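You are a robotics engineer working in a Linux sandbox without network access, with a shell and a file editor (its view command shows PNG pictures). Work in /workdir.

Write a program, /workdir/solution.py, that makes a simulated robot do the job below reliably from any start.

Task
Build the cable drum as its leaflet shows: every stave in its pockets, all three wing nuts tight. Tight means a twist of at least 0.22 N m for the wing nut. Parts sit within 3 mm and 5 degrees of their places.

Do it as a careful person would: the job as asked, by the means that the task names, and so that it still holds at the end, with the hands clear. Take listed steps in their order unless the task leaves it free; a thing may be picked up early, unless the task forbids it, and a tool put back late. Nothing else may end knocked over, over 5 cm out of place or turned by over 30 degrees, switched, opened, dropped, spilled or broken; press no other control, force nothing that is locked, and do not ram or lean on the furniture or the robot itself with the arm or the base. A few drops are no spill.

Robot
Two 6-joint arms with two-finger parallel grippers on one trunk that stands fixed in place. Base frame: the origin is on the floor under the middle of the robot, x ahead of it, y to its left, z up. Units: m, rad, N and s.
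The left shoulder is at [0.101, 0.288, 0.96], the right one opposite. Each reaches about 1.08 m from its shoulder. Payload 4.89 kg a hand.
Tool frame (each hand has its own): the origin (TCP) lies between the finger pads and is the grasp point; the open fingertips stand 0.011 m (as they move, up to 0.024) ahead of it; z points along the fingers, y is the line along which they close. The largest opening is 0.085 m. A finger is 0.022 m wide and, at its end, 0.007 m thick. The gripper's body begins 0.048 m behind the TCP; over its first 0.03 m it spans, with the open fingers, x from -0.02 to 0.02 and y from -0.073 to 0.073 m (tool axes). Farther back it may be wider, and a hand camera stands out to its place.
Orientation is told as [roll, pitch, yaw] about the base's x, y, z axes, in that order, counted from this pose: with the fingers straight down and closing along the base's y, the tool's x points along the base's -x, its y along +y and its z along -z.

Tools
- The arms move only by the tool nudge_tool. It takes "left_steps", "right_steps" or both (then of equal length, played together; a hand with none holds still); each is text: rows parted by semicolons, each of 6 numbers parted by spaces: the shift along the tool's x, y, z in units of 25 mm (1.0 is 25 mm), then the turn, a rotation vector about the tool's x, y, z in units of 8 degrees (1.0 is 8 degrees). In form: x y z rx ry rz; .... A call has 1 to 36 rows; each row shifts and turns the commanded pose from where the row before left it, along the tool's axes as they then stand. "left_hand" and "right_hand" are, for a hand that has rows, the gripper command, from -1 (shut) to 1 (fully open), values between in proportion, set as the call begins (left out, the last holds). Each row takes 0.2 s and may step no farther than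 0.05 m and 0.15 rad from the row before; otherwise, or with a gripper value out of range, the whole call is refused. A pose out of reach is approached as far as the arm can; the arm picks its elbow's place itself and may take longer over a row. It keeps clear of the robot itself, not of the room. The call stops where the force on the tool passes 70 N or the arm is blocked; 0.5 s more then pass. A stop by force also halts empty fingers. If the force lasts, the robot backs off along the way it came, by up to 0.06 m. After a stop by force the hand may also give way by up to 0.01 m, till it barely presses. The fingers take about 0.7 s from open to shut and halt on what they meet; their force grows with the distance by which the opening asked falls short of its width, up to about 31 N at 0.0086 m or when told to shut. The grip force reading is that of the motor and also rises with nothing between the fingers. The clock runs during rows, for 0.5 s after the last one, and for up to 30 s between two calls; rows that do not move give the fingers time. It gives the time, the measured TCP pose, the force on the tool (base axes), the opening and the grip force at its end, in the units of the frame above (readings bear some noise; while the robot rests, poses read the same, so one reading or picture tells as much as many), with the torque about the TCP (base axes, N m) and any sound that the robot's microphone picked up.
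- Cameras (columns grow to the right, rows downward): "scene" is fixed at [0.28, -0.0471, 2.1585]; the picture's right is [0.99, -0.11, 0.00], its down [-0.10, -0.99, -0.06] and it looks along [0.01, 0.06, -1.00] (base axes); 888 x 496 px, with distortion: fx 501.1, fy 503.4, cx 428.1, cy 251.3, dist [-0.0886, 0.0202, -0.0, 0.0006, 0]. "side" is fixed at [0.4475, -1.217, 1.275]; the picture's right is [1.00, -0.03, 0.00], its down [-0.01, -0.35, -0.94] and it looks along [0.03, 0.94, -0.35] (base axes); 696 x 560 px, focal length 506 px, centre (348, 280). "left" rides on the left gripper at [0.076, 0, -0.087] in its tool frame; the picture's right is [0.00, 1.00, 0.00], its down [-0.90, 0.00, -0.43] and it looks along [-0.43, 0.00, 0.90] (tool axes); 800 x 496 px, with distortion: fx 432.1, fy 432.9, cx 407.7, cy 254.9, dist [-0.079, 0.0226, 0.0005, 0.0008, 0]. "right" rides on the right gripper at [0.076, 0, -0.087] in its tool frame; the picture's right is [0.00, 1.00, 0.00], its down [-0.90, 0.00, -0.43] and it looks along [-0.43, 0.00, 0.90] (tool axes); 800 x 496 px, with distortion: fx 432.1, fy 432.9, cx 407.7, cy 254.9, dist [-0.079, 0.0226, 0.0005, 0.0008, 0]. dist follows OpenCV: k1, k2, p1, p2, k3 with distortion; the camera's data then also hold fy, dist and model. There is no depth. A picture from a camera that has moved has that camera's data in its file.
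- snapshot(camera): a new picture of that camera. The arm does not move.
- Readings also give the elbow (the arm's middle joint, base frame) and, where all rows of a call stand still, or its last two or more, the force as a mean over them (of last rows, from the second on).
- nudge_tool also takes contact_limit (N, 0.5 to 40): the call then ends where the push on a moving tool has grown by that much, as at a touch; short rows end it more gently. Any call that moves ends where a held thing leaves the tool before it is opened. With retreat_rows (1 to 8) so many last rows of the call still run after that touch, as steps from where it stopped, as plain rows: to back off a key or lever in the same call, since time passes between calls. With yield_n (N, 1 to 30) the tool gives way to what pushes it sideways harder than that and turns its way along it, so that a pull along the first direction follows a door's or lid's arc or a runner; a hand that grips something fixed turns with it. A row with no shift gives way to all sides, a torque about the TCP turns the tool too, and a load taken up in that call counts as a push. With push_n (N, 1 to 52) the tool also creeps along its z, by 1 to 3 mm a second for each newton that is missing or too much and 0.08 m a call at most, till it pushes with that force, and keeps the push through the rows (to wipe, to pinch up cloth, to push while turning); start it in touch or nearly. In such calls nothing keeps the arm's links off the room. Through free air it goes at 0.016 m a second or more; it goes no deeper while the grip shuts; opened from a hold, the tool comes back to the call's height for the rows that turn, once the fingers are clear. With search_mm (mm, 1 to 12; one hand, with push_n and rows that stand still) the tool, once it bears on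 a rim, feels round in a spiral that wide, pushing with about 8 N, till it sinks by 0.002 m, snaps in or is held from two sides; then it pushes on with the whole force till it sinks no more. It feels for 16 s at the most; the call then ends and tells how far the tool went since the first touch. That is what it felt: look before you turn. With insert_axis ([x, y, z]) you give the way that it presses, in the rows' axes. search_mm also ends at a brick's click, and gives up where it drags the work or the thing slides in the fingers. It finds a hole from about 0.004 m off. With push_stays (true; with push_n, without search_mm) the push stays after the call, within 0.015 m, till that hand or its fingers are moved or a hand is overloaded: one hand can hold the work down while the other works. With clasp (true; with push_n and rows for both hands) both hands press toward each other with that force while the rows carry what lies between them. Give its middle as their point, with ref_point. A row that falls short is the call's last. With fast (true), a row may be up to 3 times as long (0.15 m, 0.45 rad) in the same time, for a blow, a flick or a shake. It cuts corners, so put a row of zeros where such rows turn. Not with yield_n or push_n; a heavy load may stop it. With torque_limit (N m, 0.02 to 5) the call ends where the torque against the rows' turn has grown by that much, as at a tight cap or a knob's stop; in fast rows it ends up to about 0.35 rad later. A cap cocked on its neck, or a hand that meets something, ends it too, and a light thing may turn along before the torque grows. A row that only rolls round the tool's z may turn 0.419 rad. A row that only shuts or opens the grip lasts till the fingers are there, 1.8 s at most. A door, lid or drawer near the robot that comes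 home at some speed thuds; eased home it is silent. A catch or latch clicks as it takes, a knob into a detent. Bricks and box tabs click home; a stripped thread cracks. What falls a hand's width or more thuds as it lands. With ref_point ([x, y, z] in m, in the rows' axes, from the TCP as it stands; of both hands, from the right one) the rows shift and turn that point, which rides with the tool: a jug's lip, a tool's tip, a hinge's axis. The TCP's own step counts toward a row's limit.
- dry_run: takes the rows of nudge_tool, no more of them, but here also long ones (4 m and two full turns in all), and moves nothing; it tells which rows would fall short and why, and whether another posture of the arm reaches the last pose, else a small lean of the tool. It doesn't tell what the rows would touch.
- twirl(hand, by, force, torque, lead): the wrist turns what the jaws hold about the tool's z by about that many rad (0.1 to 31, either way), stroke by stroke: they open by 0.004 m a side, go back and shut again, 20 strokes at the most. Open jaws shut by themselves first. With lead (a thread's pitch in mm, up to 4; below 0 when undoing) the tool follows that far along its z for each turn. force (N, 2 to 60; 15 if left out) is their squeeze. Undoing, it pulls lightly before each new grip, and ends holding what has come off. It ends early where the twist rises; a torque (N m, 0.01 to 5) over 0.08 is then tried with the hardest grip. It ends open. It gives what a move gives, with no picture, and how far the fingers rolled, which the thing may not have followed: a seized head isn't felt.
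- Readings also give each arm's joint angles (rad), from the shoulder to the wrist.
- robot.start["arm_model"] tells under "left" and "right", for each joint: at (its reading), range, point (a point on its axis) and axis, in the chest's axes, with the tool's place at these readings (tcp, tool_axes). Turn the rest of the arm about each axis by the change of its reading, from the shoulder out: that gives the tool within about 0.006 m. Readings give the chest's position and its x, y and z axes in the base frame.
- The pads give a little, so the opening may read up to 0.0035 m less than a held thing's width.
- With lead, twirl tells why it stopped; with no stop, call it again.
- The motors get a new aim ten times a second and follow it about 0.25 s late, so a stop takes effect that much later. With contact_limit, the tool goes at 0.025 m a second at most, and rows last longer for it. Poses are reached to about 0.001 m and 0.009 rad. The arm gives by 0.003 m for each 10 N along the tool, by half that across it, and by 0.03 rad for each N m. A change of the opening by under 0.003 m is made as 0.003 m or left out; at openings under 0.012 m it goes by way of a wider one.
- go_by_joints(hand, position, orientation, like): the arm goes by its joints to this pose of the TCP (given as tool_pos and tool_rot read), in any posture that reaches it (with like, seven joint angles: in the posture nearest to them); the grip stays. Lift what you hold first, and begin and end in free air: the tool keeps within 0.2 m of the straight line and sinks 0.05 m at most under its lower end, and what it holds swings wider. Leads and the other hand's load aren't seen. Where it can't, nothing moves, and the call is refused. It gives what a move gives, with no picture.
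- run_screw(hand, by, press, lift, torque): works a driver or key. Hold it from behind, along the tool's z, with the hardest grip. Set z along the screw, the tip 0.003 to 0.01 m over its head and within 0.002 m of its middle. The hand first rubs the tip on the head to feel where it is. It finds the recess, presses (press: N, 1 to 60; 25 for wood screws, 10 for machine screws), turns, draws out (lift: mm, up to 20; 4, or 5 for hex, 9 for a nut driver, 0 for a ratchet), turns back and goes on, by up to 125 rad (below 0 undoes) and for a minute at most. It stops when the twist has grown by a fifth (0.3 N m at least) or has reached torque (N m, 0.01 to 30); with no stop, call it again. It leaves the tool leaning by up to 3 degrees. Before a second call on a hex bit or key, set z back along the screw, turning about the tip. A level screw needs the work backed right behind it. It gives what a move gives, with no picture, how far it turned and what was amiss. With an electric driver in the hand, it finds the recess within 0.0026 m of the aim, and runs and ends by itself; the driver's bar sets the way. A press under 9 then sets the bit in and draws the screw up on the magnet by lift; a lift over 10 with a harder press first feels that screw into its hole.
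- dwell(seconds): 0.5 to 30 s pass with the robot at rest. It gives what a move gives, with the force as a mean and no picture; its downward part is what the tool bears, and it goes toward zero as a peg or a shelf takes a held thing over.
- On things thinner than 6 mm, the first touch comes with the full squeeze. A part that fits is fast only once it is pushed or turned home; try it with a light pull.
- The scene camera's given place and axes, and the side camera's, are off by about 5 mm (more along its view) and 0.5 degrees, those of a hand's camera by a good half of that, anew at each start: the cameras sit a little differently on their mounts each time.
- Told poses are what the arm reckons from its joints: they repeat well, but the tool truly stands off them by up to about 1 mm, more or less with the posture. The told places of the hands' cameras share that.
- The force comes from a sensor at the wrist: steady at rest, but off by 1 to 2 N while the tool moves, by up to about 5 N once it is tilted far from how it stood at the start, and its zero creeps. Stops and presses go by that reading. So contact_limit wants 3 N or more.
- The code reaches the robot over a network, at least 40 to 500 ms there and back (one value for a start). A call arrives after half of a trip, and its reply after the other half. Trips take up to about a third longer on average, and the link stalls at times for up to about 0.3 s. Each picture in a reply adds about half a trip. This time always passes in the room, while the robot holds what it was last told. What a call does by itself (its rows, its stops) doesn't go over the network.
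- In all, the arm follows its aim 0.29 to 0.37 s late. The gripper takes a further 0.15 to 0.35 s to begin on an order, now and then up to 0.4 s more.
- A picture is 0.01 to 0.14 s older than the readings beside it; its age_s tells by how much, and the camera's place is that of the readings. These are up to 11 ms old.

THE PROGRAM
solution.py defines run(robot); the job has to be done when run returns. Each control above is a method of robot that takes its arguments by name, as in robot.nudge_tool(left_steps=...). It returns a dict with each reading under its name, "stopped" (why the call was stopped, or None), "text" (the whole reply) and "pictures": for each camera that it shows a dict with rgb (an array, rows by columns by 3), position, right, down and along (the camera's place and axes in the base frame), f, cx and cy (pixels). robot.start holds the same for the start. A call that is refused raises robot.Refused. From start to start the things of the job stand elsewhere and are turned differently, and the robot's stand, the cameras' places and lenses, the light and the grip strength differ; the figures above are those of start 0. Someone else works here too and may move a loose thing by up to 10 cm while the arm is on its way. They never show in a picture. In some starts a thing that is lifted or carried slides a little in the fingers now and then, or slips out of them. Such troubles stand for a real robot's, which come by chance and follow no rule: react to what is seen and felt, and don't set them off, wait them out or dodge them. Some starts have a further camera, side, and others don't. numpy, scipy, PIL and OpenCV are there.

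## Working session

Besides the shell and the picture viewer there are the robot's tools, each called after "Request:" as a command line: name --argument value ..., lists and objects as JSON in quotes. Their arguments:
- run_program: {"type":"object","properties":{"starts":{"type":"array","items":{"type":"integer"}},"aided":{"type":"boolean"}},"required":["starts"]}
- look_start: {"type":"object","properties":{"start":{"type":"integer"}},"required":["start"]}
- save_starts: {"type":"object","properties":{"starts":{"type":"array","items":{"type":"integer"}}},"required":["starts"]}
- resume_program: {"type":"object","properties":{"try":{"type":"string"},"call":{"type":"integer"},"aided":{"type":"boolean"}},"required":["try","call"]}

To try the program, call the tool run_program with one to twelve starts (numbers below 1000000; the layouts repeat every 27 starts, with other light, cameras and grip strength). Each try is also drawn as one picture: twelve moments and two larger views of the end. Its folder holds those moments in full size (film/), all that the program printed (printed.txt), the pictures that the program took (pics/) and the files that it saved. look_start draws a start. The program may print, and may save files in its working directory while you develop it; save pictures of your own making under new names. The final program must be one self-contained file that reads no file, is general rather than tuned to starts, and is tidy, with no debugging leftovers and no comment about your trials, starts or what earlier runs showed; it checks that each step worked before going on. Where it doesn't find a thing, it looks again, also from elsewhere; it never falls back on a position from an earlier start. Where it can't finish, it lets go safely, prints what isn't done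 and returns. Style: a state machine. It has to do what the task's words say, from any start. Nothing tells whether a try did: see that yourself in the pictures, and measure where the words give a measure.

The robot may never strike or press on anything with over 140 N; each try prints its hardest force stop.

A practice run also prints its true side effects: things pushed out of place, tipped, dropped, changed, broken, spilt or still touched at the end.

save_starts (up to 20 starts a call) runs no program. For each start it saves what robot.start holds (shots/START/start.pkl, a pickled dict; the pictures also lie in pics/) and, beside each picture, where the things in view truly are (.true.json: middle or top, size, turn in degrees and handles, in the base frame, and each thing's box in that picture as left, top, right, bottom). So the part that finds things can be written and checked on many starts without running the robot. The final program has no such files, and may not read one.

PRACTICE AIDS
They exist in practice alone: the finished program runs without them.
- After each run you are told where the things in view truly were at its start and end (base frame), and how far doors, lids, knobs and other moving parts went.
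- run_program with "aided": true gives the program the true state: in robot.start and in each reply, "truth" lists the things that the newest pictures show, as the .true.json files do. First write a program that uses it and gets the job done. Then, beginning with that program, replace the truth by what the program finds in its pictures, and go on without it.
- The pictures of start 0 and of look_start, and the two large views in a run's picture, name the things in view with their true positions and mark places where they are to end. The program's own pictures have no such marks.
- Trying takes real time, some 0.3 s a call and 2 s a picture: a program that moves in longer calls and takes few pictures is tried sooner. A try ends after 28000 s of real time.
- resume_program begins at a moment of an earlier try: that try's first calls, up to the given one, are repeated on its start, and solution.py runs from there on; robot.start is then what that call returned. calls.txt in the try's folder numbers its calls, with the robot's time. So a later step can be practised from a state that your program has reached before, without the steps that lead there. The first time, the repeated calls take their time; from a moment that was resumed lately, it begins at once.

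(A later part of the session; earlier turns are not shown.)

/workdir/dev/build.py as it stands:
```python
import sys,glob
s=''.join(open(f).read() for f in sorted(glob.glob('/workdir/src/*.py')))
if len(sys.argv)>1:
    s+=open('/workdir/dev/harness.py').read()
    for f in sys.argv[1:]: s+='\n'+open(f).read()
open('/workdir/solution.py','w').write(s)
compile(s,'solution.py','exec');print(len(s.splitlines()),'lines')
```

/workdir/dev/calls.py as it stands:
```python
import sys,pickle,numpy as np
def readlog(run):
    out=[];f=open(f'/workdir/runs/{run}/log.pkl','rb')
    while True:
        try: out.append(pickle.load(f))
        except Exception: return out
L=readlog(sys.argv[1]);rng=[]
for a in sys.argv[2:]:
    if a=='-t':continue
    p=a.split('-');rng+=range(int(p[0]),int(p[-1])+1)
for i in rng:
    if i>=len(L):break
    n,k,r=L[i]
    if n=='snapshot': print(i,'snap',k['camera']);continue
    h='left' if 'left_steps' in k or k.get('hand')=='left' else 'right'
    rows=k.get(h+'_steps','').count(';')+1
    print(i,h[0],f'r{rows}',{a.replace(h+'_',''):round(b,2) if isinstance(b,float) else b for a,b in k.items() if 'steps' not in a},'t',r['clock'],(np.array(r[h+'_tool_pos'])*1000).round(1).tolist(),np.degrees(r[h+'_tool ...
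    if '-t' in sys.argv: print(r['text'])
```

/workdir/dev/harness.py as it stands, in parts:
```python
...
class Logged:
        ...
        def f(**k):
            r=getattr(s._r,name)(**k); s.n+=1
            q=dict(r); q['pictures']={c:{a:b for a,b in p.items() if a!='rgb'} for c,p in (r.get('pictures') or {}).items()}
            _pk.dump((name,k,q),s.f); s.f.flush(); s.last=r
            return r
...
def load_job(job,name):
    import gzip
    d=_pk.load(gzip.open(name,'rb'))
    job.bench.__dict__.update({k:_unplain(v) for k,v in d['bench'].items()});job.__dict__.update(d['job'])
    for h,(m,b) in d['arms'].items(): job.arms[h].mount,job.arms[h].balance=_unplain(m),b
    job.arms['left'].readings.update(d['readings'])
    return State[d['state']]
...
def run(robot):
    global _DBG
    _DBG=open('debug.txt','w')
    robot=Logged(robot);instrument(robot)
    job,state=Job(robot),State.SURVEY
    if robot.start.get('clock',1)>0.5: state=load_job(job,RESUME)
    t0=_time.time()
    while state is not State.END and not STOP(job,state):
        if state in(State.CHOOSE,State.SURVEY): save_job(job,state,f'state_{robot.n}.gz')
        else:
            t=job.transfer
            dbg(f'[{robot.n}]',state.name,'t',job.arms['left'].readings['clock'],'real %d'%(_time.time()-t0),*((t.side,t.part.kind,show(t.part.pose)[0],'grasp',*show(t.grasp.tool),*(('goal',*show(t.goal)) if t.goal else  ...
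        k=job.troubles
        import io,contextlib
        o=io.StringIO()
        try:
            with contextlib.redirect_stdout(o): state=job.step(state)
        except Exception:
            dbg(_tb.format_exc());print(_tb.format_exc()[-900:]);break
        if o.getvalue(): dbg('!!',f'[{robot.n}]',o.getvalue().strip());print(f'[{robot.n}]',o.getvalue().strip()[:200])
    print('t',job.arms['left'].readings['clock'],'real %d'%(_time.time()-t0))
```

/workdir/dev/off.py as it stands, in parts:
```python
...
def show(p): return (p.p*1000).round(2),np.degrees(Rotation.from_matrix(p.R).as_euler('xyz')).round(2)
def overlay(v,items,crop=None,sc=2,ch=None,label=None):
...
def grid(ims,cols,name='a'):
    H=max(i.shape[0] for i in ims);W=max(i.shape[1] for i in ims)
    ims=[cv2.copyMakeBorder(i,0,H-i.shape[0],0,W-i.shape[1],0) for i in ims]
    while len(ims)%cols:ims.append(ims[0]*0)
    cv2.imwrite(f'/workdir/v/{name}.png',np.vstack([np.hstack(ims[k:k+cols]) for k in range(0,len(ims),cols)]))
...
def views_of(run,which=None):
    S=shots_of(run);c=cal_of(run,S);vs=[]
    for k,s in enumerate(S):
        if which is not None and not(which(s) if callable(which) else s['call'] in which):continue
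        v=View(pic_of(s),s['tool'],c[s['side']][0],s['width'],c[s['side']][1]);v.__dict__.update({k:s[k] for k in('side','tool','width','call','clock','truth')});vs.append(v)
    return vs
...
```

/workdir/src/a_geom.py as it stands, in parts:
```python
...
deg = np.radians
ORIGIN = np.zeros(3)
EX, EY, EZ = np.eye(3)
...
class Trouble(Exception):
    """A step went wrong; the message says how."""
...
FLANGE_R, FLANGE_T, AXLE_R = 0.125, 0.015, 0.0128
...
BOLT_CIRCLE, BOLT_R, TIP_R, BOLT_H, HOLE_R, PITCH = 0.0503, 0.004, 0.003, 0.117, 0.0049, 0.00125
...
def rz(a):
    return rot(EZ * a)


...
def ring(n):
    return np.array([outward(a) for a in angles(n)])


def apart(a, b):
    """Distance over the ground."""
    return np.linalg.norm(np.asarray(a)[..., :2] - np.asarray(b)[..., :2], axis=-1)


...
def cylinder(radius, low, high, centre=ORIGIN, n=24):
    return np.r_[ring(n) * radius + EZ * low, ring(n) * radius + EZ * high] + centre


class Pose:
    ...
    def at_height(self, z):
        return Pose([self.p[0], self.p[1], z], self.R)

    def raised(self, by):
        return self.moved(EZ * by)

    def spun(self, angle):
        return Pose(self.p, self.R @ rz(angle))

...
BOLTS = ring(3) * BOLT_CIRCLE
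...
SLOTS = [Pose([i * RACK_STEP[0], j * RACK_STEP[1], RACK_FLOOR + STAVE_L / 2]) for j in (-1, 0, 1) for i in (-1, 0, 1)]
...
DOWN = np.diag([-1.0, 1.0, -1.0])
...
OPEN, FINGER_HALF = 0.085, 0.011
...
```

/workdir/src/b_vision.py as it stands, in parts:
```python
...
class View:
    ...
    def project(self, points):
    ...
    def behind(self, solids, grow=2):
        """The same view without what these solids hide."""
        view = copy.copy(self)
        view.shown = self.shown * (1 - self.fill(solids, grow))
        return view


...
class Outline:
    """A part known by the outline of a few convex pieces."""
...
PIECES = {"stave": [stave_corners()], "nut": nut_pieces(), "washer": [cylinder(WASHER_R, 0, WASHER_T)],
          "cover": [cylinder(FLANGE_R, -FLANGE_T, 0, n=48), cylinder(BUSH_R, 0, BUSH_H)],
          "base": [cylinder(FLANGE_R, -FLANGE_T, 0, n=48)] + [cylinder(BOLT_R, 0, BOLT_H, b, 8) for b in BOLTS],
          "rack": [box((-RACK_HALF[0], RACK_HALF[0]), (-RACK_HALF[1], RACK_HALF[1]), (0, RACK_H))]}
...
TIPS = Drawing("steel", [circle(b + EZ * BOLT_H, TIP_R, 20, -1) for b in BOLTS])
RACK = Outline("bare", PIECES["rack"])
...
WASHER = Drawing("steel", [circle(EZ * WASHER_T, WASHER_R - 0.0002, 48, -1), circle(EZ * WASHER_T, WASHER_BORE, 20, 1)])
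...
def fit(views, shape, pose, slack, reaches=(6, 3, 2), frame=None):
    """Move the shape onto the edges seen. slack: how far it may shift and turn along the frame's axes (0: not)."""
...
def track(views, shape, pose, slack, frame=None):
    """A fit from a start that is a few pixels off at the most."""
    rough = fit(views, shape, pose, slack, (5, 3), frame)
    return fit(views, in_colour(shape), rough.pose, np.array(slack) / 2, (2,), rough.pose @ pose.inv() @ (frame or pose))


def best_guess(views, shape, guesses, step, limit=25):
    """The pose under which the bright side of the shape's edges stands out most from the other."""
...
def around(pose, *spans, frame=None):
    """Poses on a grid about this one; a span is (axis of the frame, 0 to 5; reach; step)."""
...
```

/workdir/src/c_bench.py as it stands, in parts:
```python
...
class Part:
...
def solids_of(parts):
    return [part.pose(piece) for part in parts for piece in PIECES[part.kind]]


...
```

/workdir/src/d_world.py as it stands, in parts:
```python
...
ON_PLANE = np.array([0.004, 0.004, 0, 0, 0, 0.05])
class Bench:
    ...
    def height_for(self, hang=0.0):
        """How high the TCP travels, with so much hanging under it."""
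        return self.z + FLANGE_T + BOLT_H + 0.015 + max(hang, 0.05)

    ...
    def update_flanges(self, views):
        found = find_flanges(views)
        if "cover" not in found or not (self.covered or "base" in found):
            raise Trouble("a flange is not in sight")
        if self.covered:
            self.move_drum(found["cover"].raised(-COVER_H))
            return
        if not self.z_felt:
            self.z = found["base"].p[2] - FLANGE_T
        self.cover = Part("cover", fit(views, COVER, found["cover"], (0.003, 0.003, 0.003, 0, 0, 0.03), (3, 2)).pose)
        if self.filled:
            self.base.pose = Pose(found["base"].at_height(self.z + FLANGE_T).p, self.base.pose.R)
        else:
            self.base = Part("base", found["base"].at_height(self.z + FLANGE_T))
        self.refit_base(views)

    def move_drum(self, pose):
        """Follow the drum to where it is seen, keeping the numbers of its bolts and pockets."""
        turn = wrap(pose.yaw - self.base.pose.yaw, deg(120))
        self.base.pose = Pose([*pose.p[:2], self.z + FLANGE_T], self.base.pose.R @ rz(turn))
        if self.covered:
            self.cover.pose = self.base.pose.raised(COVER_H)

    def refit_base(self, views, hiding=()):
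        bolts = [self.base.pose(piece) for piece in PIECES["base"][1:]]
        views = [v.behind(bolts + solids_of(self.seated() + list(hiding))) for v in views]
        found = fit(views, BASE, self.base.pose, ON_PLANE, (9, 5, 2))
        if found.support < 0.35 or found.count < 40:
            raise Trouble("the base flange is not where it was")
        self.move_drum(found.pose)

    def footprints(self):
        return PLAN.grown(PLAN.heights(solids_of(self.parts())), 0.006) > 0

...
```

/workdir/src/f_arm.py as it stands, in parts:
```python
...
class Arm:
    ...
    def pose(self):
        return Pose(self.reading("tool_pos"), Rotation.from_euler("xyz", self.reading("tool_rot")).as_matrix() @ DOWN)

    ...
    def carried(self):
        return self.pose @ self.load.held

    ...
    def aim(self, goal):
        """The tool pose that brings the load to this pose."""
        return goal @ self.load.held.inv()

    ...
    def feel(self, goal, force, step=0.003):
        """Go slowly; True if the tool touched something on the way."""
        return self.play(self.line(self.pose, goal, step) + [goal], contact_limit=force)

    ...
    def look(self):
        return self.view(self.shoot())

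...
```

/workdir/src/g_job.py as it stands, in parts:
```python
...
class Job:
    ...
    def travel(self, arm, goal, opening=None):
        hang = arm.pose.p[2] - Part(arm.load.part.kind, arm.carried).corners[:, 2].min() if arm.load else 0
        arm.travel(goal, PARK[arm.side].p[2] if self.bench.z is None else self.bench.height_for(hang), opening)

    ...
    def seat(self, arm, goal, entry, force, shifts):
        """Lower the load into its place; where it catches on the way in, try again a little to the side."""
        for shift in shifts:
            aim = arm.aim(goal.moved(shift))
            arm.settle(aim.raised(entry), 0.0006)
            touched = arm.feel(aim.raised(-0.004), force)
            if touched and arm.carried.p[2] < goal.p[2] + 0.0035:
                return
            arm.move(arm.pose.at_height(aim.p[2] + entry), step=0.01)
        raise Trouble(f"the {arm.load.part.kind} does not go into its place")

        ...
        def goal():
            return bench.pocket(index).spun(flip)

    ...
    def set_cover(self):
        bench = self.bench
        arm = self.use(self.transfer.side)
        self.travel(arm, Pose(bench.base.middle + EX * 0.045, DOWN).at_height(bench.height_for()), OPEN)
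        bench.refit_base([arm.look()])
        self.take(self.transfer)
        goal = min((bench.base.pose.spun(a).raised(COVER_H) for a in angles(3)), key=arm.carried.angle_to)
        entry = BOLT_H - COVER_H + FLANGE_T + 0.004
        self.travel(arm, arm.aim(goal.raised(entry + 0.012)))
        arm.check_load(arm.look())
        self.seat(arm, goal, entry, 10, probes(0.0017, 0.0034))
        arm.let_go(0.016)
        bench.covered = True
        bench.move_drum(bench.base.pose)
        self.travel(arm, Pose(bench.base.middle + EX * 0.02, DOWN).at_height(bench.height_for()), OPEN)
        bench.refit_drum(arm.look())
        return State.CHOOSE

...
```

```bash
cd /workdir && python3 - <<'E'
def sub(f,a,b):
    s=open(f).read();assert s.count(a)==1,(f,a,s.count(a));open(f,'w').write(s.replace(a,b))
sub('src/g_job.py','''            touched = arm.feel(aim.raised(-0.004), force)
            if touched and arm.carried.p[2] < goal.p[2] + 0.0035:
                return
''','''            arm.feel(aim.raised(-0.005), force)
            if arm.carried.p[2] < goal.p[2] + 0.0035:
                return
''')
sub('src/g_job.py','''        self.travel(arm, Pose(bench.base.middle + EX * 0.045, DOWN).at_height(bench.height_for()), OPEN)
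        bench.refit_base([arm.look()])
''','''        self.travel(arm, Pose(bench.base.middle, DOWN).at_height(bench.height_for()), OPEN)
        bench.refit_bolts([arm.look()])
''')
sub('src/d_world.py','''    def footprints(self):''','''    def refit_bolts(self, views):
        """Follow the base by the tips of its bolts, which no stave hides."""
        guesses = around(self.base.pose, (0, 0.006, 0.001), (1, 0.006, 0.001), (5, deg(5), deg(1)))
        found = fit(views, TIPS, best_guess(views, TIPS, guesses, 0.0008), ON_PLANE, (3, 2))
        if found.support < 0.35 or found.count < 20:
            raise Trouble("the bolts are not where they were")
        self.move_drum(found.pose)

    def footprints(self):''')
sub('src/d_world.py','''            self.base.pose = Pose(found["base"].at_height(self.z + FLANGE_T).p, self.base.pose.R)
        else:
            self.base = Part("base", found["base"].at_height(self.z + FLANGE_T))
        self.refit_base(views)
''','''            self.base.pose = Pose(found["base"].at_height(self.z + FLANGE_T).p, self.base.pose.R)
            self.refit_bolts(views)
        else:
            self.base = Part("base", found["base"].at_height(self.z + FLANGE_T))
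            self.refit_base(views)
''')
E
cat > dev/cfg.py <<'E'
RESUME={335.1:'010_start2/state_163.gz',427.3:'010_start6/state_202.gz',343.7:'010_start9/state_151.gz'}
def STOP(job,state): return job.troubles>2
E
python3 - <<'E'
s=open('/workdir/dev/harness.py').read()
s=s.replace("state=load_job(job,RESUME)","state=load_job(job,'/workdir/runs/'+RESUME[min(RESUME,key=lambda t:abs(t-robot.start['clock']))])")
open('/workdir/dev/harness.py','w').write(s)
E
cd /workdir; ls runs/010_start2/state_163.gz runs/010_start6/state_202.gz runs/010_start9/state_151.gz; python3 dev/build.py dev/cfg.py
```

```text
runs/010_start2/state_163.gz
runs/010_start6/state_202.gz
runs/010_start9/state_151.gz
1642 lines
```

Request:
resume_program --try "010_start2" --call 163 --aided true

```text
start 2: the program ran to its end; ended at 860 s after 305 calls; force stops 0; side effects: none; picture: runs/011_start2/film.png
truly, at the start (base frame, m): bolted drum flange middle [0.792, -0.055, 0.806], turned 74.0 degrees; bushed drum flange middle [0.81, -0.355, 0.783], turned -90.0 degrees; drum stave middle [0.82, 0.163, 0.796], turned -90.0 degrees; drum stave middle [0.82, 0.235, 0.796], turned -90.0 degrees; drum stave middle [0.82, 0.307, 0.796], turned -90.0 degrees; drum stave middle [0.875, 0.163, 0.796], turned -90.0 degrees; drum stave middle [0.875, 0.235, 0.796], turned -90.0 degrees; drum stave middle [0.875, 0.307, 0.796], turned -90.0 degrees; drum stave middle [0.93, 0.163, 0.796], turned -90.0 degrees; drum stave middle [0.93, 0.235, 0.796], turned -90.0 degrees; drum stave middle [0.93, 0.307, 0.796], turned -90.0 degrees; thick washer middle [0.712, 0.193, 0.744], turned 62.0 degrees; thick washer middle [1.066, 0.317, 0.744], turned -16.0 degrees; thick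 washer middle [0.723, 0.31, 0.744], turned 83.0 degrees; wing nut middle [0.701, 0.373, 0.748], turned -25.0 degrees; wing nut middle [0.617, 0.301, 0.748], turned -180.0 degrees
truly, at the end (base frame, m): bolted drum flange middle [0.721, -0.005, 0.806], turned 59.0 degrees; bushed drum flange middle [0.722, -0.004, 0.854], turned -61.0 degrees; drum stave middle [0.796, 0.007, 0.797], turned -81.0 degrees; drum stave middle [0.786, -0.043, 0.797], turned -121.0 degrees; drum stave middle [0.746, -0.075, 0.797], turned -161.0 degrees; drum stave middle [0.675, 0.054, 0.797], turned -141.0 degrees; drum stave middle [0.723, 0.071, 0.797], turned -1.0 degrees; drum stave middle [0.771, 0.052, 0.797], turned -41.0 degrees; drum stave middle [0.694, -0.074, 0.797], turned 158.0 degrees; drum stave middle [0.656, -0.04, 0.797], turned -61.0 degrees; drum stave middle [0.648, 0.01, 0.797], turned -101.0 degrees; thick washer middle [0.678, 0.022, 0.858], turned -28.0 degrees; thick washer middle [1.064, 0.315, 0.744], turned 2.0 degrees; thick washer middle [0.766, 0.02, 0.858], turned 141.0 degrees; wing nut middle [0.835, 0.398, 0.748], turned 115.0 degrees; drum leaflet middle [1.105, -0.106, 0.873], turned -101.0 degrees
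[79] SET_COVER: the cover does not go into its place
[259] SET_WASHER: the washer does not go into its place
[305] STAGE: the washer has slipped
t 860.4 real 1004
```

```bash
ls /workdir/runs | tail -3
```

```text
010_start6
010_start9
011_start2
```

```bash
cd /workdir && grep -v "^        " runs/011_start2/debug.txt | cut -c1-170
```

```text
[0] SET_COVER t 335.1 real 0 right cover [ 809.7 -355.3  782.1] grasp [ 809.7 -355.3  807.7] [180.   0. 180.]
     [3] drum [718.1  -5.  754.2] [ 0.   0.  33.4]
     [5] track refit d [0.8 0.2 0. ] ang 0.0 sup 0.87 98
     [5] refit cover moved [0.8 0.2 0. ] to [ 810.5 -355.1  782.1] [0. 0. 0.]
     [6] feel False off [-0.2  0.6 -0.3] F [0.0, 0.5, 0.2] w 0.06 load 
     [10] track check_load d [0.2 0.1 0.4] ang 0.2 sup 0.96 75
     [10] held [-0.4  0.  24.8] [-179.9   -0.1  179.8]
     [12] feel True off [ 0.3  0.1 38. ] F [0.6, -1.0, -3.3] w 0.0399 load [718.4  -4.8 886.2]
     [15] feel True off [-0.   0.7 38.1] F [-0.3, 0.5, -1.8] w 0.0399 load [719.8  -4.3 886.3]
     [18] feel True off [ 0.4 -0.4 38. ] F [-0.4, 0.2, -1.5] w 0.0399 load [719.4  -3.9 886.2]
     [21] feel True off [-0.4  0.2 38.3] F [0.1, -0.6, -1.1] w 0.0399 load [716.9  -3.3 886.5]
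     [26] feel True off [ 0.7 -0.5 37.8] F [0.1, -0.6, -3.0] w 0.0399 load [716.9  -5.4 886. ]
     [29] feel True off [ 0.7  0.6 37.8] F [0.1, -0.1, -1.4] w 0.0399 load [718.   -5.9 886. ]
     [34] feel True off [ 0.6  0.6 38. ] F [0.1, 0.8, -0.9] w 0.0399 load [719.6  -5.9 886.2]
     [39] feel True off [ 0.2  0.3 38. ] F [-1.2, 0.6, -2.4] w 0.0399 load [721.7  -4.7 886.2]
     [42] feel True off [ 0.3 -0.1 37.9] F [-1.0, 0.1, -2.3] w 0.0399 load [721.4  -3.4 886.1]
     [45] feel True off [ 0.2 -0.4 37.8] F [-1.0, -0.2, -2.0] w 0.0399 load [720.   -2.5 886. ]
     [48] feel True off [ 0.5  0.4 37.8] F [0.0, 0.1, -1.7] w 0.0399 load [718.5  -1.2 886. ]
     [53] feel True off [ 0.3 -0.3 37.9] F [-0.9, 0.0, -2.5] w 0.0399 load [716.6  -2.5 886.1]
     [56] feel True off [ 0.4 -0.3 37.8] F [0.2, 0.9, -1.8] w 0.0399 load [715.6  -3.5 886. ]
     [60] feel True off [-0.   0.1 37.8] F [0.6, -0.6, -2.5] w 0.0399 load [714.7  -4.8 886. ]
     [63] feel True off [ 0.1 -0.  37.7] F [-0.3, 1.4, -1.9] w 0.0399 load [715.2  -6.7 885.9]
     [66] feel True off [-0.2  0.3 37.5] F [-0.6, 0.0, -2.2] w 0.0399 load [716.1  -7.6 885.7]
     [71] feel True off [-0.  -0.1 37.7] F [0.0, -0.1, -1.2] w 0.0399 load [718.2  -8.4 885.9]
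     [74] feel True off [-0.2 -0.5 37.7] F [-0.8, -0.7, -1.0] w 0.0399 load [719.5  -8.4 885.9]
     [78] feel True off [ 0.4  0.2 37.4] F [0.0, 0.1, -1.6] w 0.0399 load [721.5  -6.4 885.6]
!! [79] SET_COVER: the cover does not go into its place
[79] RECOVER t 463.4 real 287
     [83] feel True off [ 0.2 -0.2  2.6] F [-0.4, 0.5, -1.0] w 0.0399 load [ 810.6 -355.1  781.7]
     [103] drum [720.9  -3.9 754.2] [ 0.   0.  28.4]
     [103] z 739.2 
[103] SET_COVER t 506.5 real 372 right cover [ 809.4 -355.2  782.1] grasp [ 809.4 -355.2  807.7] [180.   0. 180.]
     [106] drum [722.3  -4.4 754.2] [ 0.   0.  28.8]
     [108] track refit d [1.1 0.1 0. ] ang 0.1 sup 0.96 108
     [108] refit cover moved [1.1 0.1 0. ] to [ 810.5 -355.2  782.1] [ 0.   0.  -0.1]
     [109] feel False off [-0.8  0.6  0.1] F [-0.3, 0.3, 0.6] w 0.0604 load 
     [114] track check_load d [0.1 0.1 0.5] ang 0.1 sup 1.00 79
     [114] held [-0.4  0.  25.2] [-179.9   -0.  -179.8]
     [116] feel True off [0.5 0.4 5.3] F [-0.2, 0.2, -1.4] w 0.0399 load [722.8  -4.  853.5]
     [118] drum [722.3  -4.4 754.2] [ 0.   0.  28.8]
     [120] drum [722.5  -4.2 754.2] [ 0.   0.  28.7]
[120] SET_WASHER t 546.2 real 453 left washer [721.7 311.  739.2] grasp [721.7 311.  764.5] [180.   0. 150.]
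     [123] track refit d [0.  0.1 0. ] ang 0.0 sup 0.93 37
     [123] refit washer moved [ 0.  -0.9  0. ] to [721.7 310.1 739.2] [0. 0. 0.]
     [124] feel False off [0.1 0.2 0.5] F [0.2, -0.3, 0.2] w 0.0405 load 
     [128] track check_load d [-0.1 -0.2 -0.1] ang 1.0 sup 0.62 31
     [128] track check_load d [-0.   0.  -0.2] ang 4.4 sup 0.59 33
     [128] held [ 0.1 -0.1 25.9] [-179.5   -0.9  150. ]
     [128] track find_tip d [-0.7 -0.9  0. ] ang 0.0 sup 0.38 9
     [128] tip [0. 0. 0.]
     [132] feel True off [ 0.2 -0.3 22.7] F [0.2, -0.1, 0.7] w 0.026 load [766.8  19.7 870.9]
     [137] feel True off [-0.4 -0.9 22.6] F [0.7, -0.3, 1.2] w 0.026 load [767.7  19.2 870.8]
     [140] feel True off [ 0.2 -0.2 22.7] F [0.3, -0.6, 1.8] w 0.026 load [767.5  21.1 870.9]
     [143] feel True off [ 0.1  0.2 22.8] F [0.6, -0.5, 1.3] w 0.026 load [766.1  21.4 871. ]
     [147] feel True off [-0.4 -0.4 21.4] F [-0.2, -1.7, 0.9] w 0.026 load [764.7  19.6 869.6]
     [151] feel True off [-0.3 -0.3 21.6] F [-0.8, 0.0, 0.9] w 0.026 load [765.5  18.4 869.8]
     [154] feel True off [-0.  -0.2 22.5] F [0.2, -0.7, 0.9] w 0.026 load [767.3  18.6 870.7]
     [158] feel True off [-0.2 -0.6 22.4] F [0.6, -0.4, 1.1] w 0.026 load [769.4  19.5 870.6]
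     [161] feel True off [-0.1  0.3 22.4] F [0.8, -0.7, 1.3] w 0.026 load [769.1  21.9 870.6]
     [165] feel True off [ 0.  -0.4 22.2] F [0.8, -0.4, 1.3] w 0.026 load [768.1  22.3 870.4]
     [168] feel True off [ 0.4 -0.3 22.4] F [1.2, -0.7, 1.2] w 0.026 load [767.2  22.5 870.6]
     [171] feel True off [ 0.   0.6 22.4] F [0.8, -0.3, 1.3] w 0.026 load [765.2  23.2 870.6]
     [175] feel True off [-0.1 -1.7 21.1] F [1.3, -1.6, 0.6] w 0.026 load [764.   19.8 869.3]
     [179] feel True off [ 0.2 -0.8 20.1] F [0.6, -1.4, -0.6] w 0.026 load [763.8  19.2 868.3]
     [182] feel True off [0.2 0.1 4.7] F [0.4, -0.2, 0.8] w 0.026 load [764.2  18.6 852.9]
[184] SET_WASHER t 647.6 real 645 left washer [710.4 194.2 739.2] grasp [710.4 194.2 764.5] [180.   0.  90.]
     [186] track refit d [-0.1  0.   0. ] ang 0.0 sup 0.97 39
     [186] refit washer moved [ 0.9 -1.   0. ] to [711.3 193.2 739.2] [0. 0. 0.]
     [187] feel False off [ 0.2 -1.1  0.1] F [0.6, -0.4, 0.7] w 0.0399 load 
     [192] track check_load d [ 0.  -0.3 -0.1] ang 1.0 sup 0.57 29
     [192] track check_load d [-0.2 -0.2 -0.1] ang 3.9 sup 0.49 27
     [192] held [-0.2  0.2 25.7] [-179.    0.   90.]
     [192] track find_tip d [0.7 0.5 0. ] ang 0.0 sup 0.46 11
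     [192] tip [ 6.2 -1.1  0. ]
     [195] feel True off [-0.4 -0.4 22.8] F [0.9, -0.4, 0.9] w 0.026 load [685.3  20.4 871. ]
     [198] feel True off [ 0.4 -0.1 22.6] F [0.4, -0.3, 0.6] w 0.026 load [687.5  20.9 870.8]
     [201] feel True off [ 0.4 -0.6 22.7] F [1.0, -0.8, 0.8] w 0.026 load [686.9  21.5 870.9]
     [205] feel True off [-0.1  0.1 22.9] F [0.9, -0.7, 1.4] w 0.026 load [684.9  22.2 871.1]
     [208] feel True off [-0.  -0.7 22.7] F [0.8, -0.5, 0.6] w 0.026 load [684.1  20.3 870.9]
     [212] feel True off [-0.6 -0.2 22.2] F [0.5, -0.4, 0.5] w 0.026 load [684.4  19.3 870.4]
     [216] feel True off [ 0.4 -0.3 22.1] F [1.1, -0.9, 1.1] w 0.026 load [686.8  19.4 870.3]
     [219] feel True off [ 0.4 -0.2 21.9] F [1.0, -0.9, 1.0] w 0.026 load [689.1  20.6 870.1]
     [222] feel True off [-0.6 -0.3 22.1] F [0.8, -0.7, 0.5] w 0.026 load [687.7  22.  870.3]
     [226] feel True off [-0.4 -0.2 22.3] F [0.9, -0.5, 0.9] w 0.026 load [686.8  23.2 870.5]
     [231] feel True off [ 0.7  0.3 22.3] F [0.5, -0.4, 1.2] w 0.026 load [686.2  24.  870.5]
     [234] feel True off [-0.6 -0.2 22.4] F [1.0, -0.7, 1.3] w 0.026 load [683.6  23.2 870.6]
     [237] feel True off [-0.1 -0.4 22.2] F [0.8, -0.7, 0.9] w 0.026 load [682.9  22.1 870.4]
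     [240] feel True off [-0.   0.1 21.7] F [0.8, -0.3, 0.9] w 0.026 load [682.7  20.9 869.9]
     [245] feel True off [-1.6  0.5 21.2] F [-0.6, -0.3, 0.7] w 0.026 load [681.5  19.9 869.4]
     [248] feel True off [ 0.3 -0.2 22.2] F [0.7, -0.7, 1.0] w 0.026 load [684.5  18.1 870.4]
     [251] feel True off [-0.4  0.  22.2] F [1.0, -0.2, 0.7] w 0.026 load [685.3  17.8 870.4]
     [254] feel True off [ 0.1 -0.1 22. ] F [0.7, -0.5, 1.0] w 0.026 load [687.3  18.1 870.2]
     [258] feel True off [ 0.5 -0.4 21.9] F [0.9, -0.4, 0.9] w 0.026 load [688.8  18.9 870.1]
!! [259] SET_WASHER: the washer does not go into its place
[259] RECOVER t 761.6 real 850
     [263] feel True off [ 0.2 -0.1  3.6] F [0.4, -0.1, 1.1] w 0.026 load [711.5 193.1 739.8]
     [282] drum [721.5  -4.  754.2] [ 0.  0. 29.]
     [282] z 739.2 
[282] SET_WASHER t 804.0 real 929 left washer [709.7 192.7 739.2] grasp [709.7 192.7 764.5] [180.   0.  90.]
     [284] track refit d [ 0.3 -0.4  0. ] ang 0.0 sup 0.95 38
     [284] refit washer moved [ 1.3 -0.4  0. ] to [711.  192.3 739.2] [0. 0. 0.]
     [285] feel False off [-0.7  0.3 -0. ] F [0.9, -0.4, 0.6] w 0.0396 load 
     [292] track check_load d [ 0.4 -0.2 -0.1] ang 1.1 sup 0.56 28
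     [292] track check_load d [-0.1 -0.3  0.2] ang 2.4 sup 0.44 24
     [292] held [ 0.7  0.2 25.6] [-178.9    0.    90. ]
     [292] track find_tip d [-1.1  0.3  0. ] ang 0.0 sup 0.08 2
     [292] tip [0. 0. 0.]
     [294] feel True off [ 0.  -0.6  4.6] F [1.6, -1.1, 0.7] w 0.026 load [678.5  21.2 852.8]
[296] STAGE t 836.5 real 975 left washer [1061.   316.2  739.2] grasp [1055.8  318.1  766.9] [180. -25. -20.] goal [878.  462.  739.2] [0. 0. 0.]
     [299] track refit d [0.6 0.1 0. ] ang 0.0 sup 0.95 38
     [299] refit washer moved [ 5.6 -0.9  0. ] to [1066.6  315.3  739.2] [0. 0. 0.]
     [300] feel False off [-0.5 -0.1 -0.4] F [1.9, 0.6, 1.0] w 0.0399 load 
!! [305] STAGE: the washer has slipped
```

```bash
cd /workdir && python3 dev/calls.py 011_start2 299-305 124-128 | cut -c1-220; ls runs/011_start2/pics | head -5; cp runs/010_start2/cal.pkl runs/011_start2/ 2>/dev/null; cat > /tmp/a3.py <<'E'
exec(open('/workdir/dev/off.py').read())
ims=[]
b=Pose([0.7215,-0.0044,0.7542],rz(deg(28.7)))
for v in views_of('011_start2',(3,106)):
    c=v.project(b(EZ*0.1))
    ims.append(overlay(v,[(TIPS,b)],sc=2,crop=(c[0]-200,c[1]-130,c[0]+200,c[1]+130),label=v.call))
for v in views_of('011_start2',(128,192,292)):
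    w=v.tool@Pose([0,0,0.0255],DOWN)
    ims.append(overlay(v,[(TIPS,b),(WASHER,w)],sc=4,crop=(308,220,508,350),label=v.call))
grid(ims,2)
E
python3 /tmp/a3.py
```

```text
299 snap left
300 l r11 {'contact_limit': 6} t 852.5 [1060.9, 317.1, 766.5] [0.1, 25.3, 160.4] F [1.9, 0.6, 1.0] T [-0.1, 0.36, -0.05] w 0.0399 0.0  
301 l r2 {} t 853.8 [1061.2, 317.1, 766.9] [0.5, 25.0, 160.1] F [1.8, 0.8, 0.9] T [-0.12, 0.33, -0.06] w 0.0399 0.0  
302 l r2 {} t 855.2 [1061.7, 317.5, 767.3] [-0.2, 24.8, 159.8] F [1.8, 0.5, 0.5] T [-0.11, 0.33, -0.04] w 0.0399 0.2  
303 l r1 {'hand': -1.0} t 856.7 [1061.7, 317.6, 767.4] [-0.2, 24.8, 159.8] F [1.8, 0.3, 0.5] T [-0.08, 0.32, -0.02] w 0.0281 29.6  
304 l r5 {} t 858.7 [1061.4, 317.4, 812.5] [-0.2, 24.8, 159.8] F [1.6, 0.7, -0.2] T [-0.13, 0.28, -0.07] w 0.0281 30.3  
305 l r15 {} t 860.4 [1047.3, 318.5, 933.8] [-0.3, 24.9, 159.8] F [1.8, 0.6, 0.2] T [-0.12, 0.31, -0.06] w 0.0 23.1 stopped in row 4 (left hand): the held thing left the tool; the commanded pose is now the measured one 
124 l r10 {'contact_limit': 6} t 557.5 [721.8, 310.3, 765.0] [0.0, -0.1, -29.9] F [0.2, -0.3, 0.2] T [0.03, 0.06, 0.0] w 0.0405 0.0  
125 l r1 {'hand': -1.0} t 559.3 [721.7, 310.3, 765.0] [0.0, -0.1, -29.9] F [0.4, -0.2, 0.3] T [0.01, 0.07, 0.01] w 0.026 29.7  
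126 l r5 {} t 561.3 [721.6, 310.5, 809.7] [0.0, -0.1, -29.9] F [0.5, -0.4, -0.2] T [0.05, 0.08, -0.01] w 0.026 29.5  
127 l r15 {} t 565.2 [766.7, 19.5, 927.3] [-0.1, 0.3, 28.5] F [0.4, -0.6, 0.4] T [0.07, 0.06, 0.01] w 0.026 29.9  
128 snap left
201_right.json
201_right.png
203_right.json
203_right.png
209_right.json
```

View /workdir/v/a.png

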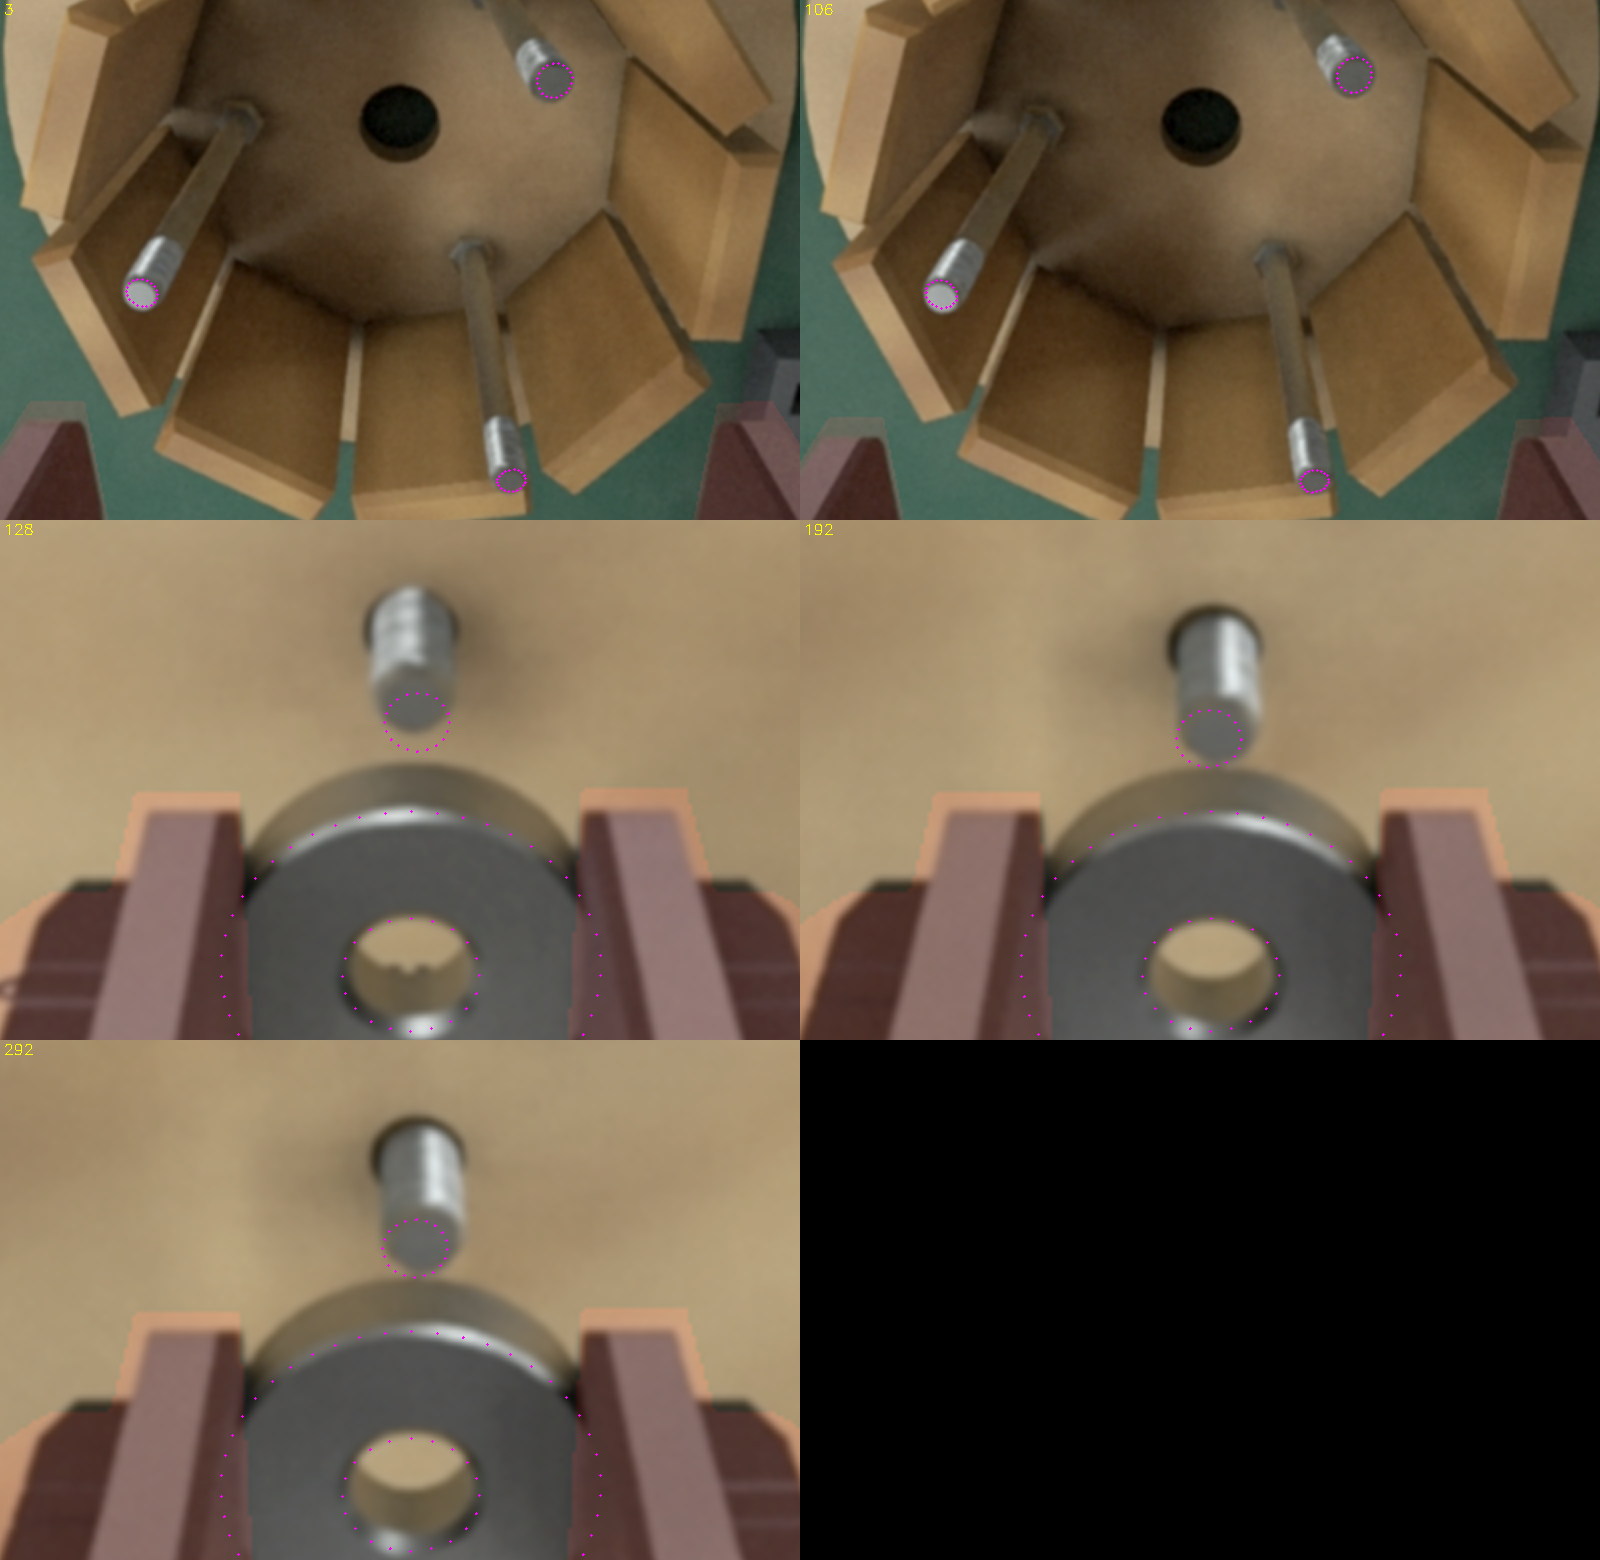

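```bash
cd /workdir && ls runs/008_start0 runs/007_start0 | head -80 | tr '\n' ' '; cat > /tmp/a4.py <<'E'
exec(open('/workdir/dev/off.py').read())
b=Pose([0.7215,-0.0044,0.7542],rz(deg(28.7)))
V=views_of('011_start2',(128,192,292));R=views_of('011_start2',(3,106))
def end(rt,L,c=ORIGIN): return np.r_[cylinder(BOLT_R,BOLT_H-0.017,BOLT_H-L,c,20),ring(20)*rt+EZ*BOLT_H+c]
for rt in(0.0022,0.0026,0.003):
  for L in(0.002,0.003,0.0045):
    o=[]
    for v in V:
        k=np.argmin([apart(b(x),v.tool.p) for x in BOLTS]);p=b@Pose(BOLTS[k]);w=v.tool@Pose([0,0,0.0255],DOWN);vv=v.behind([w(PIECES['washer'][0])],1)
        sh=Outline('steel',[end(rt,L)])
        g=best_guess([vv],sh,around(p,(0,0.004,0.0005),(1,0.004,0.0005)),0.0006);f=track([vv],sh,g,(0.002,0.002,0,0,0,0))
        o.append(f'{((f.pose.p-p.p)[:2]*1000).round(1)} s{f.support:.2f} {f.count}')
    sh=Outline('steel',[end(rt,L,c) for c in BOLTS])
    for v in R:
        g=best_guess([v],sh,around(b.spun(0.02),(0,0.006,0.001),(1,0.006,0.001),(5,deg(5),deg(1))),0.0008);f=fit([v],sh,g,ON_PLANE,(3,2))
        o.append(f'{(f.pose.p[:2]*1000).round(1)} {np.degrees(f.pose.yaw):.1f} s{f.support:.2f} {f.count}')
    print(rt,L,*o)
E
python3 /tmp/a4.py
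```

```text
runs/007_start0: calls.txt film film.png log.pkl pics printed.txt solution.py  runs/008_start0: calls.txt film film.png log.pkl pics printed.txt solution.py 0.0022 0.002 [-1.7 -1.2] s0.71 20 [ 0.6 -1. ] s0.62 15 [ 0.6 -0.7] s0.65 17 [721.8  -5. ] 28.9 s0.67 59 [721.9  -4.6] 28.9 s0.70 60
0.0022 0.003 [-1.6 -1.1] s0.57 16 [ 0.5 -1. ] s0.54 13 [ 0.2 -0.8] s0.57 16 [722.  -5.] 28.8 s0.69 62 [722.   -4.5] 28.9 s0.67 60
0.0022 0.0045 [-1.3 -1. ] s0.43 13 [ 0.5 -1. ] s0.60 15 [ 0.5 -0.7] s0.57 17 [722.1  -4.8] 28.6 s0.56 51 [722.1  -4.4] 28.7 s0.53 47
0.0026 0.002 [-1.7 -1.2] s0.71 20 [ 0.6 -1. ] s0.62 15 [ 0.6 -0.7] s0.65 17 [721.8  -5. ] 28.9 s0.70 63 [721.9  -4.6] 28.9 s0.70 62
0.0026 0.003 [-1.5 -1.1] s0.67 20 [ 0.5 -1. ] s0.56 14 [ 0.1 -0.8] s0.67 20 [721.9  -5. ] 28.8 s0.69 62 [722.   -4.5] 28.9 s0.69 62
0.0026 0.0045 [-1.5 -1.1] s0.63 19 [ 0.5 -1. ] s0.60 15 [ 0.3 -0.7] s0.50 14 [722.   -4.9] 28.7 s0.59 55 [722.1  -4.4] 28.8 s0.57 51
0.003 0.002 [-1.7 -1.2] s0.71 20 [ 0.6 -1. ] s0.64 16 [ 0.6 -0.7] s0.67 18 [721.8  -5. ] 28.9 s0.73 67 [721.9  -4.6] 29.0 s0.79 71
0.003 0.003 [-1.6 -1.2] s0.73 22 [ 0.5 -1. ] s0.58 14 [ 0.4 -0.8] s0.68 19 [721.8  -4.9] 28.8 s0.78 70 [722.   -4.5] 28.9 s0.80 72
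0.003 0.0045 [-1.6 -1.2] s0.77 24 [ 0.5 -1. ] s0.54 14 [ 0.4 -0.8] s0.67 20 [721.9  -4.9] 28.8 s0.74 70 [722.   -4.5] 28.8 s0.76 70
```

```bash
cd /workdir && ls runs/006_start0/*.pkl runs/007_start0/*.pkl runs/008_start0/*.pkl runs/005_start0/*.pkl 2>/dev/null | tr '\n' ' '; ls runs/007_start0/pics runs/008_start0/pics | grep png | tr '\n' ' '; cat dev/mont.py
```

```text
runs/005_start0/boltgrip.pkl runs/005_start0/done0.pkl runs/005_start0/done1.pkl runs/005_start0/hand0.pkl runs/005_start0/hand1.pkl runs/005_start0/hover0.pkl runs/005_start0/hover1.pkl runs/005_start0/hover2.pkl runs/005_start0/hover3.pkl runs/005_start0/hover4.pkl runs/005_start0/hover5.pkl runs/005_start0/hover6.pkl runs/005_start0/hover7.pkl runs/005_start0/hover8.pkl runs/005_start0/pre0.pkl runs/005_start0/pre1.pkl runs/006_start0/cov0.pkl runs/006_start0/cov1.pkl runs/006_start0/cov2.pkl runs/006_start0/cov3.pkl runs/006_start0/cov4.pkl runs/006_start0/cov5.pkl runs/006_start0/n0.pkl runs/006_start0/n1.pkl runs/006_start0/n2.pkl runs/006_start0/n3.pkl runs/006_start0/n4.pkl runs/006_start0/n5.pkl runs/006_start0/ring.pkl runs/006_start0/w0.pkl runs/006_start0/w1.pkl runs/006_start0/w2.pkl runs/006_start0/w3.pkl runs/006_start0/w4.pkl runs/007_start0/log.pkl runs/008_start0/log.pkl 221_left.png 225_left.png 228_left.png 231_left.png 233_left.png 237_left.png 239_left.png 242_left.png 245_left.png 248_left.png 250_left.png 245_left.png 262_left.png 280_left.png 297_left.png 370_left.png 372_left.png 374_left.png import sys,cv2,numpy as np
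d=sys.argv[1];cols=int(sys.argv[2]);sc=float(sys.argv[3]);names=sys.argv[4:]
ims=[]
for n in names:
    crop=None
    if ':' in n: n,c=n.split(':');crop=list(map(int,c.split(',')))
    i=cv2.imread(f'{d}/{n}'+('' if n.endswith('.png') else '.png'))
    if crop:i=i[crop[1]:crop[3],crop[0]:crop[2]]
    i=cv2.resize(i,None,fx=sc,fy=sc,interpolation=cv2.INTER_CUBIC if sc>1 else cv2.INTER_AREA)
    cv2.putText(i,n[-22:],(3,14),0,0.5,(0,255,255),1);ims.append(i)
H=max(i.shape[0] for i in ims);W=max(i.shape[1] for i in ims)
ims=[cv2.copyMakeBorder(i,0,H-i.shape[0],0,W-i.shape[1],0) for i in ims]
while len(ims)%cols:ims.append(ims[0]*0)
cv2.imwrite('/workdir/v/a.png',np.vstack([np.hstack(ims[k:k+cols]) for k in range(0,len(ims),cols)]))
```

```bash
cd /workdir && python3 dev/mont.py runs 4 1.6 007_start0/pics/221_left:290,190,530,410 007_start0/pics/225_left:290,190,530,410 007_start0/pics/228_left:290,190,530,410 007_start0/pics/231_left:290,190,530,410 007_start0/pics/233_left:290,190,530,410 007_start0/pics/237_left:290,190,530,410 007_start0/pics/239_left:290,190,530,410 007_start0/pics/250_left:290,190,530,410 008_start0/pics/262_left:290,190,530,410 008_start0/pics/280_left:290,190,530,410 008_start0/pics/297_left:290,190,530,410 008_start0/pics/372_left:290,190,530,410
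```

```text
(no output)
```

View /workdir/v/a.png

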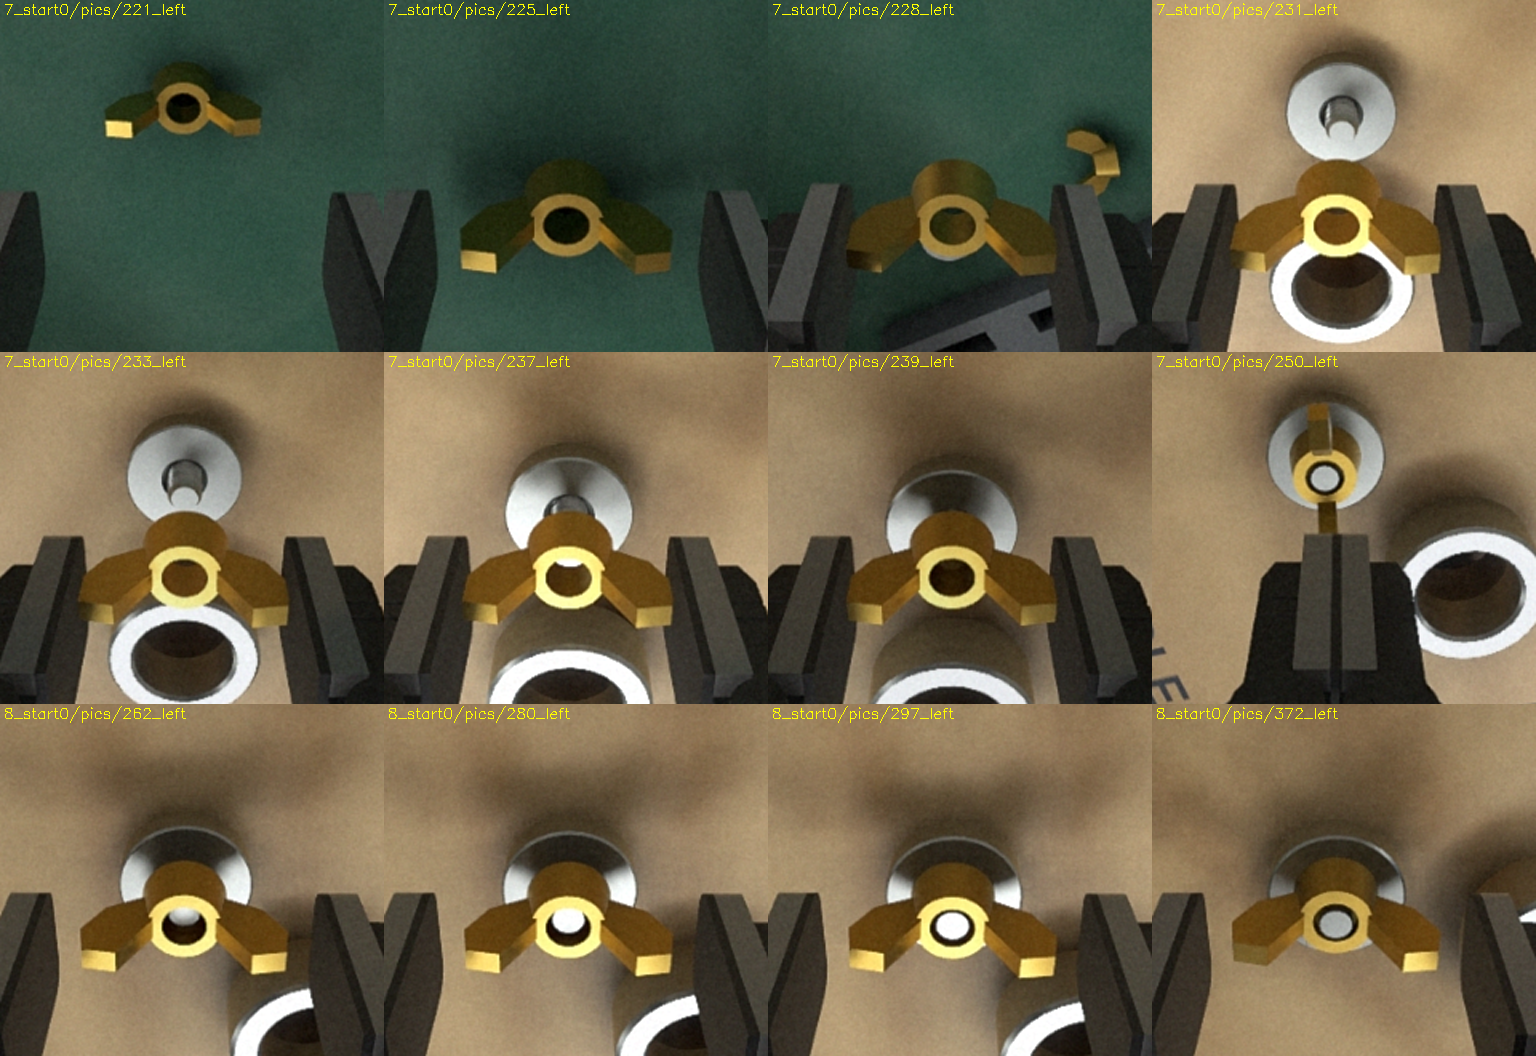

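```bash
cd /workdir && cat > /tmp/a5.py <<'E'
exec(open('/workdir/dev/off.py').read())
vs=views_of('010_start1',range(102,120))
good=Pose([0.875,0.235,0.7394],rz(deg(90)));bad=Pose([0.8815,0.2348,0.7394],rz(deg(89.6)))
ims=[]
for v in vs:
    c=v.project(good.p)
    if 0<c[0]<800 and 0<c[1]<496:
        vv=v.behind(solids_of(Part('stave',good@s) for s in SLOTS))
        ims+=[overlay(vv,[(RACK,good)],sc=1.5,crop=(c[0]-170,c[1]-120,c[0]+170,c[1]+140),label=v.call),overlay(vv,[(RACK,good)],sc=1.5,ch='bare',crop=(c[0]-170,c[1]-120,c[0]+170,c[1]+140))]
for g in(good,bad):
    f=fit([v.behind(solids_of(Part('stave',g@s) for s in SLOTS)) for v in vs],RACK,g,(0.005,0.005,0,0,0,0.03));print(show(f.pose),f.support,f.count)
grid(ims[:6],2)
E
python3 /tmp/a5.py
```

```text
(array([874.12, 234.76, 739.4 ]), array([ 0.  ,  0.  , 89.72])) 0.3463414634146341 71
(array([881.07, 234.86, 739.4 ]), array([ 0. ,  0. , 89.9])) 0.37073170731707317 76
```

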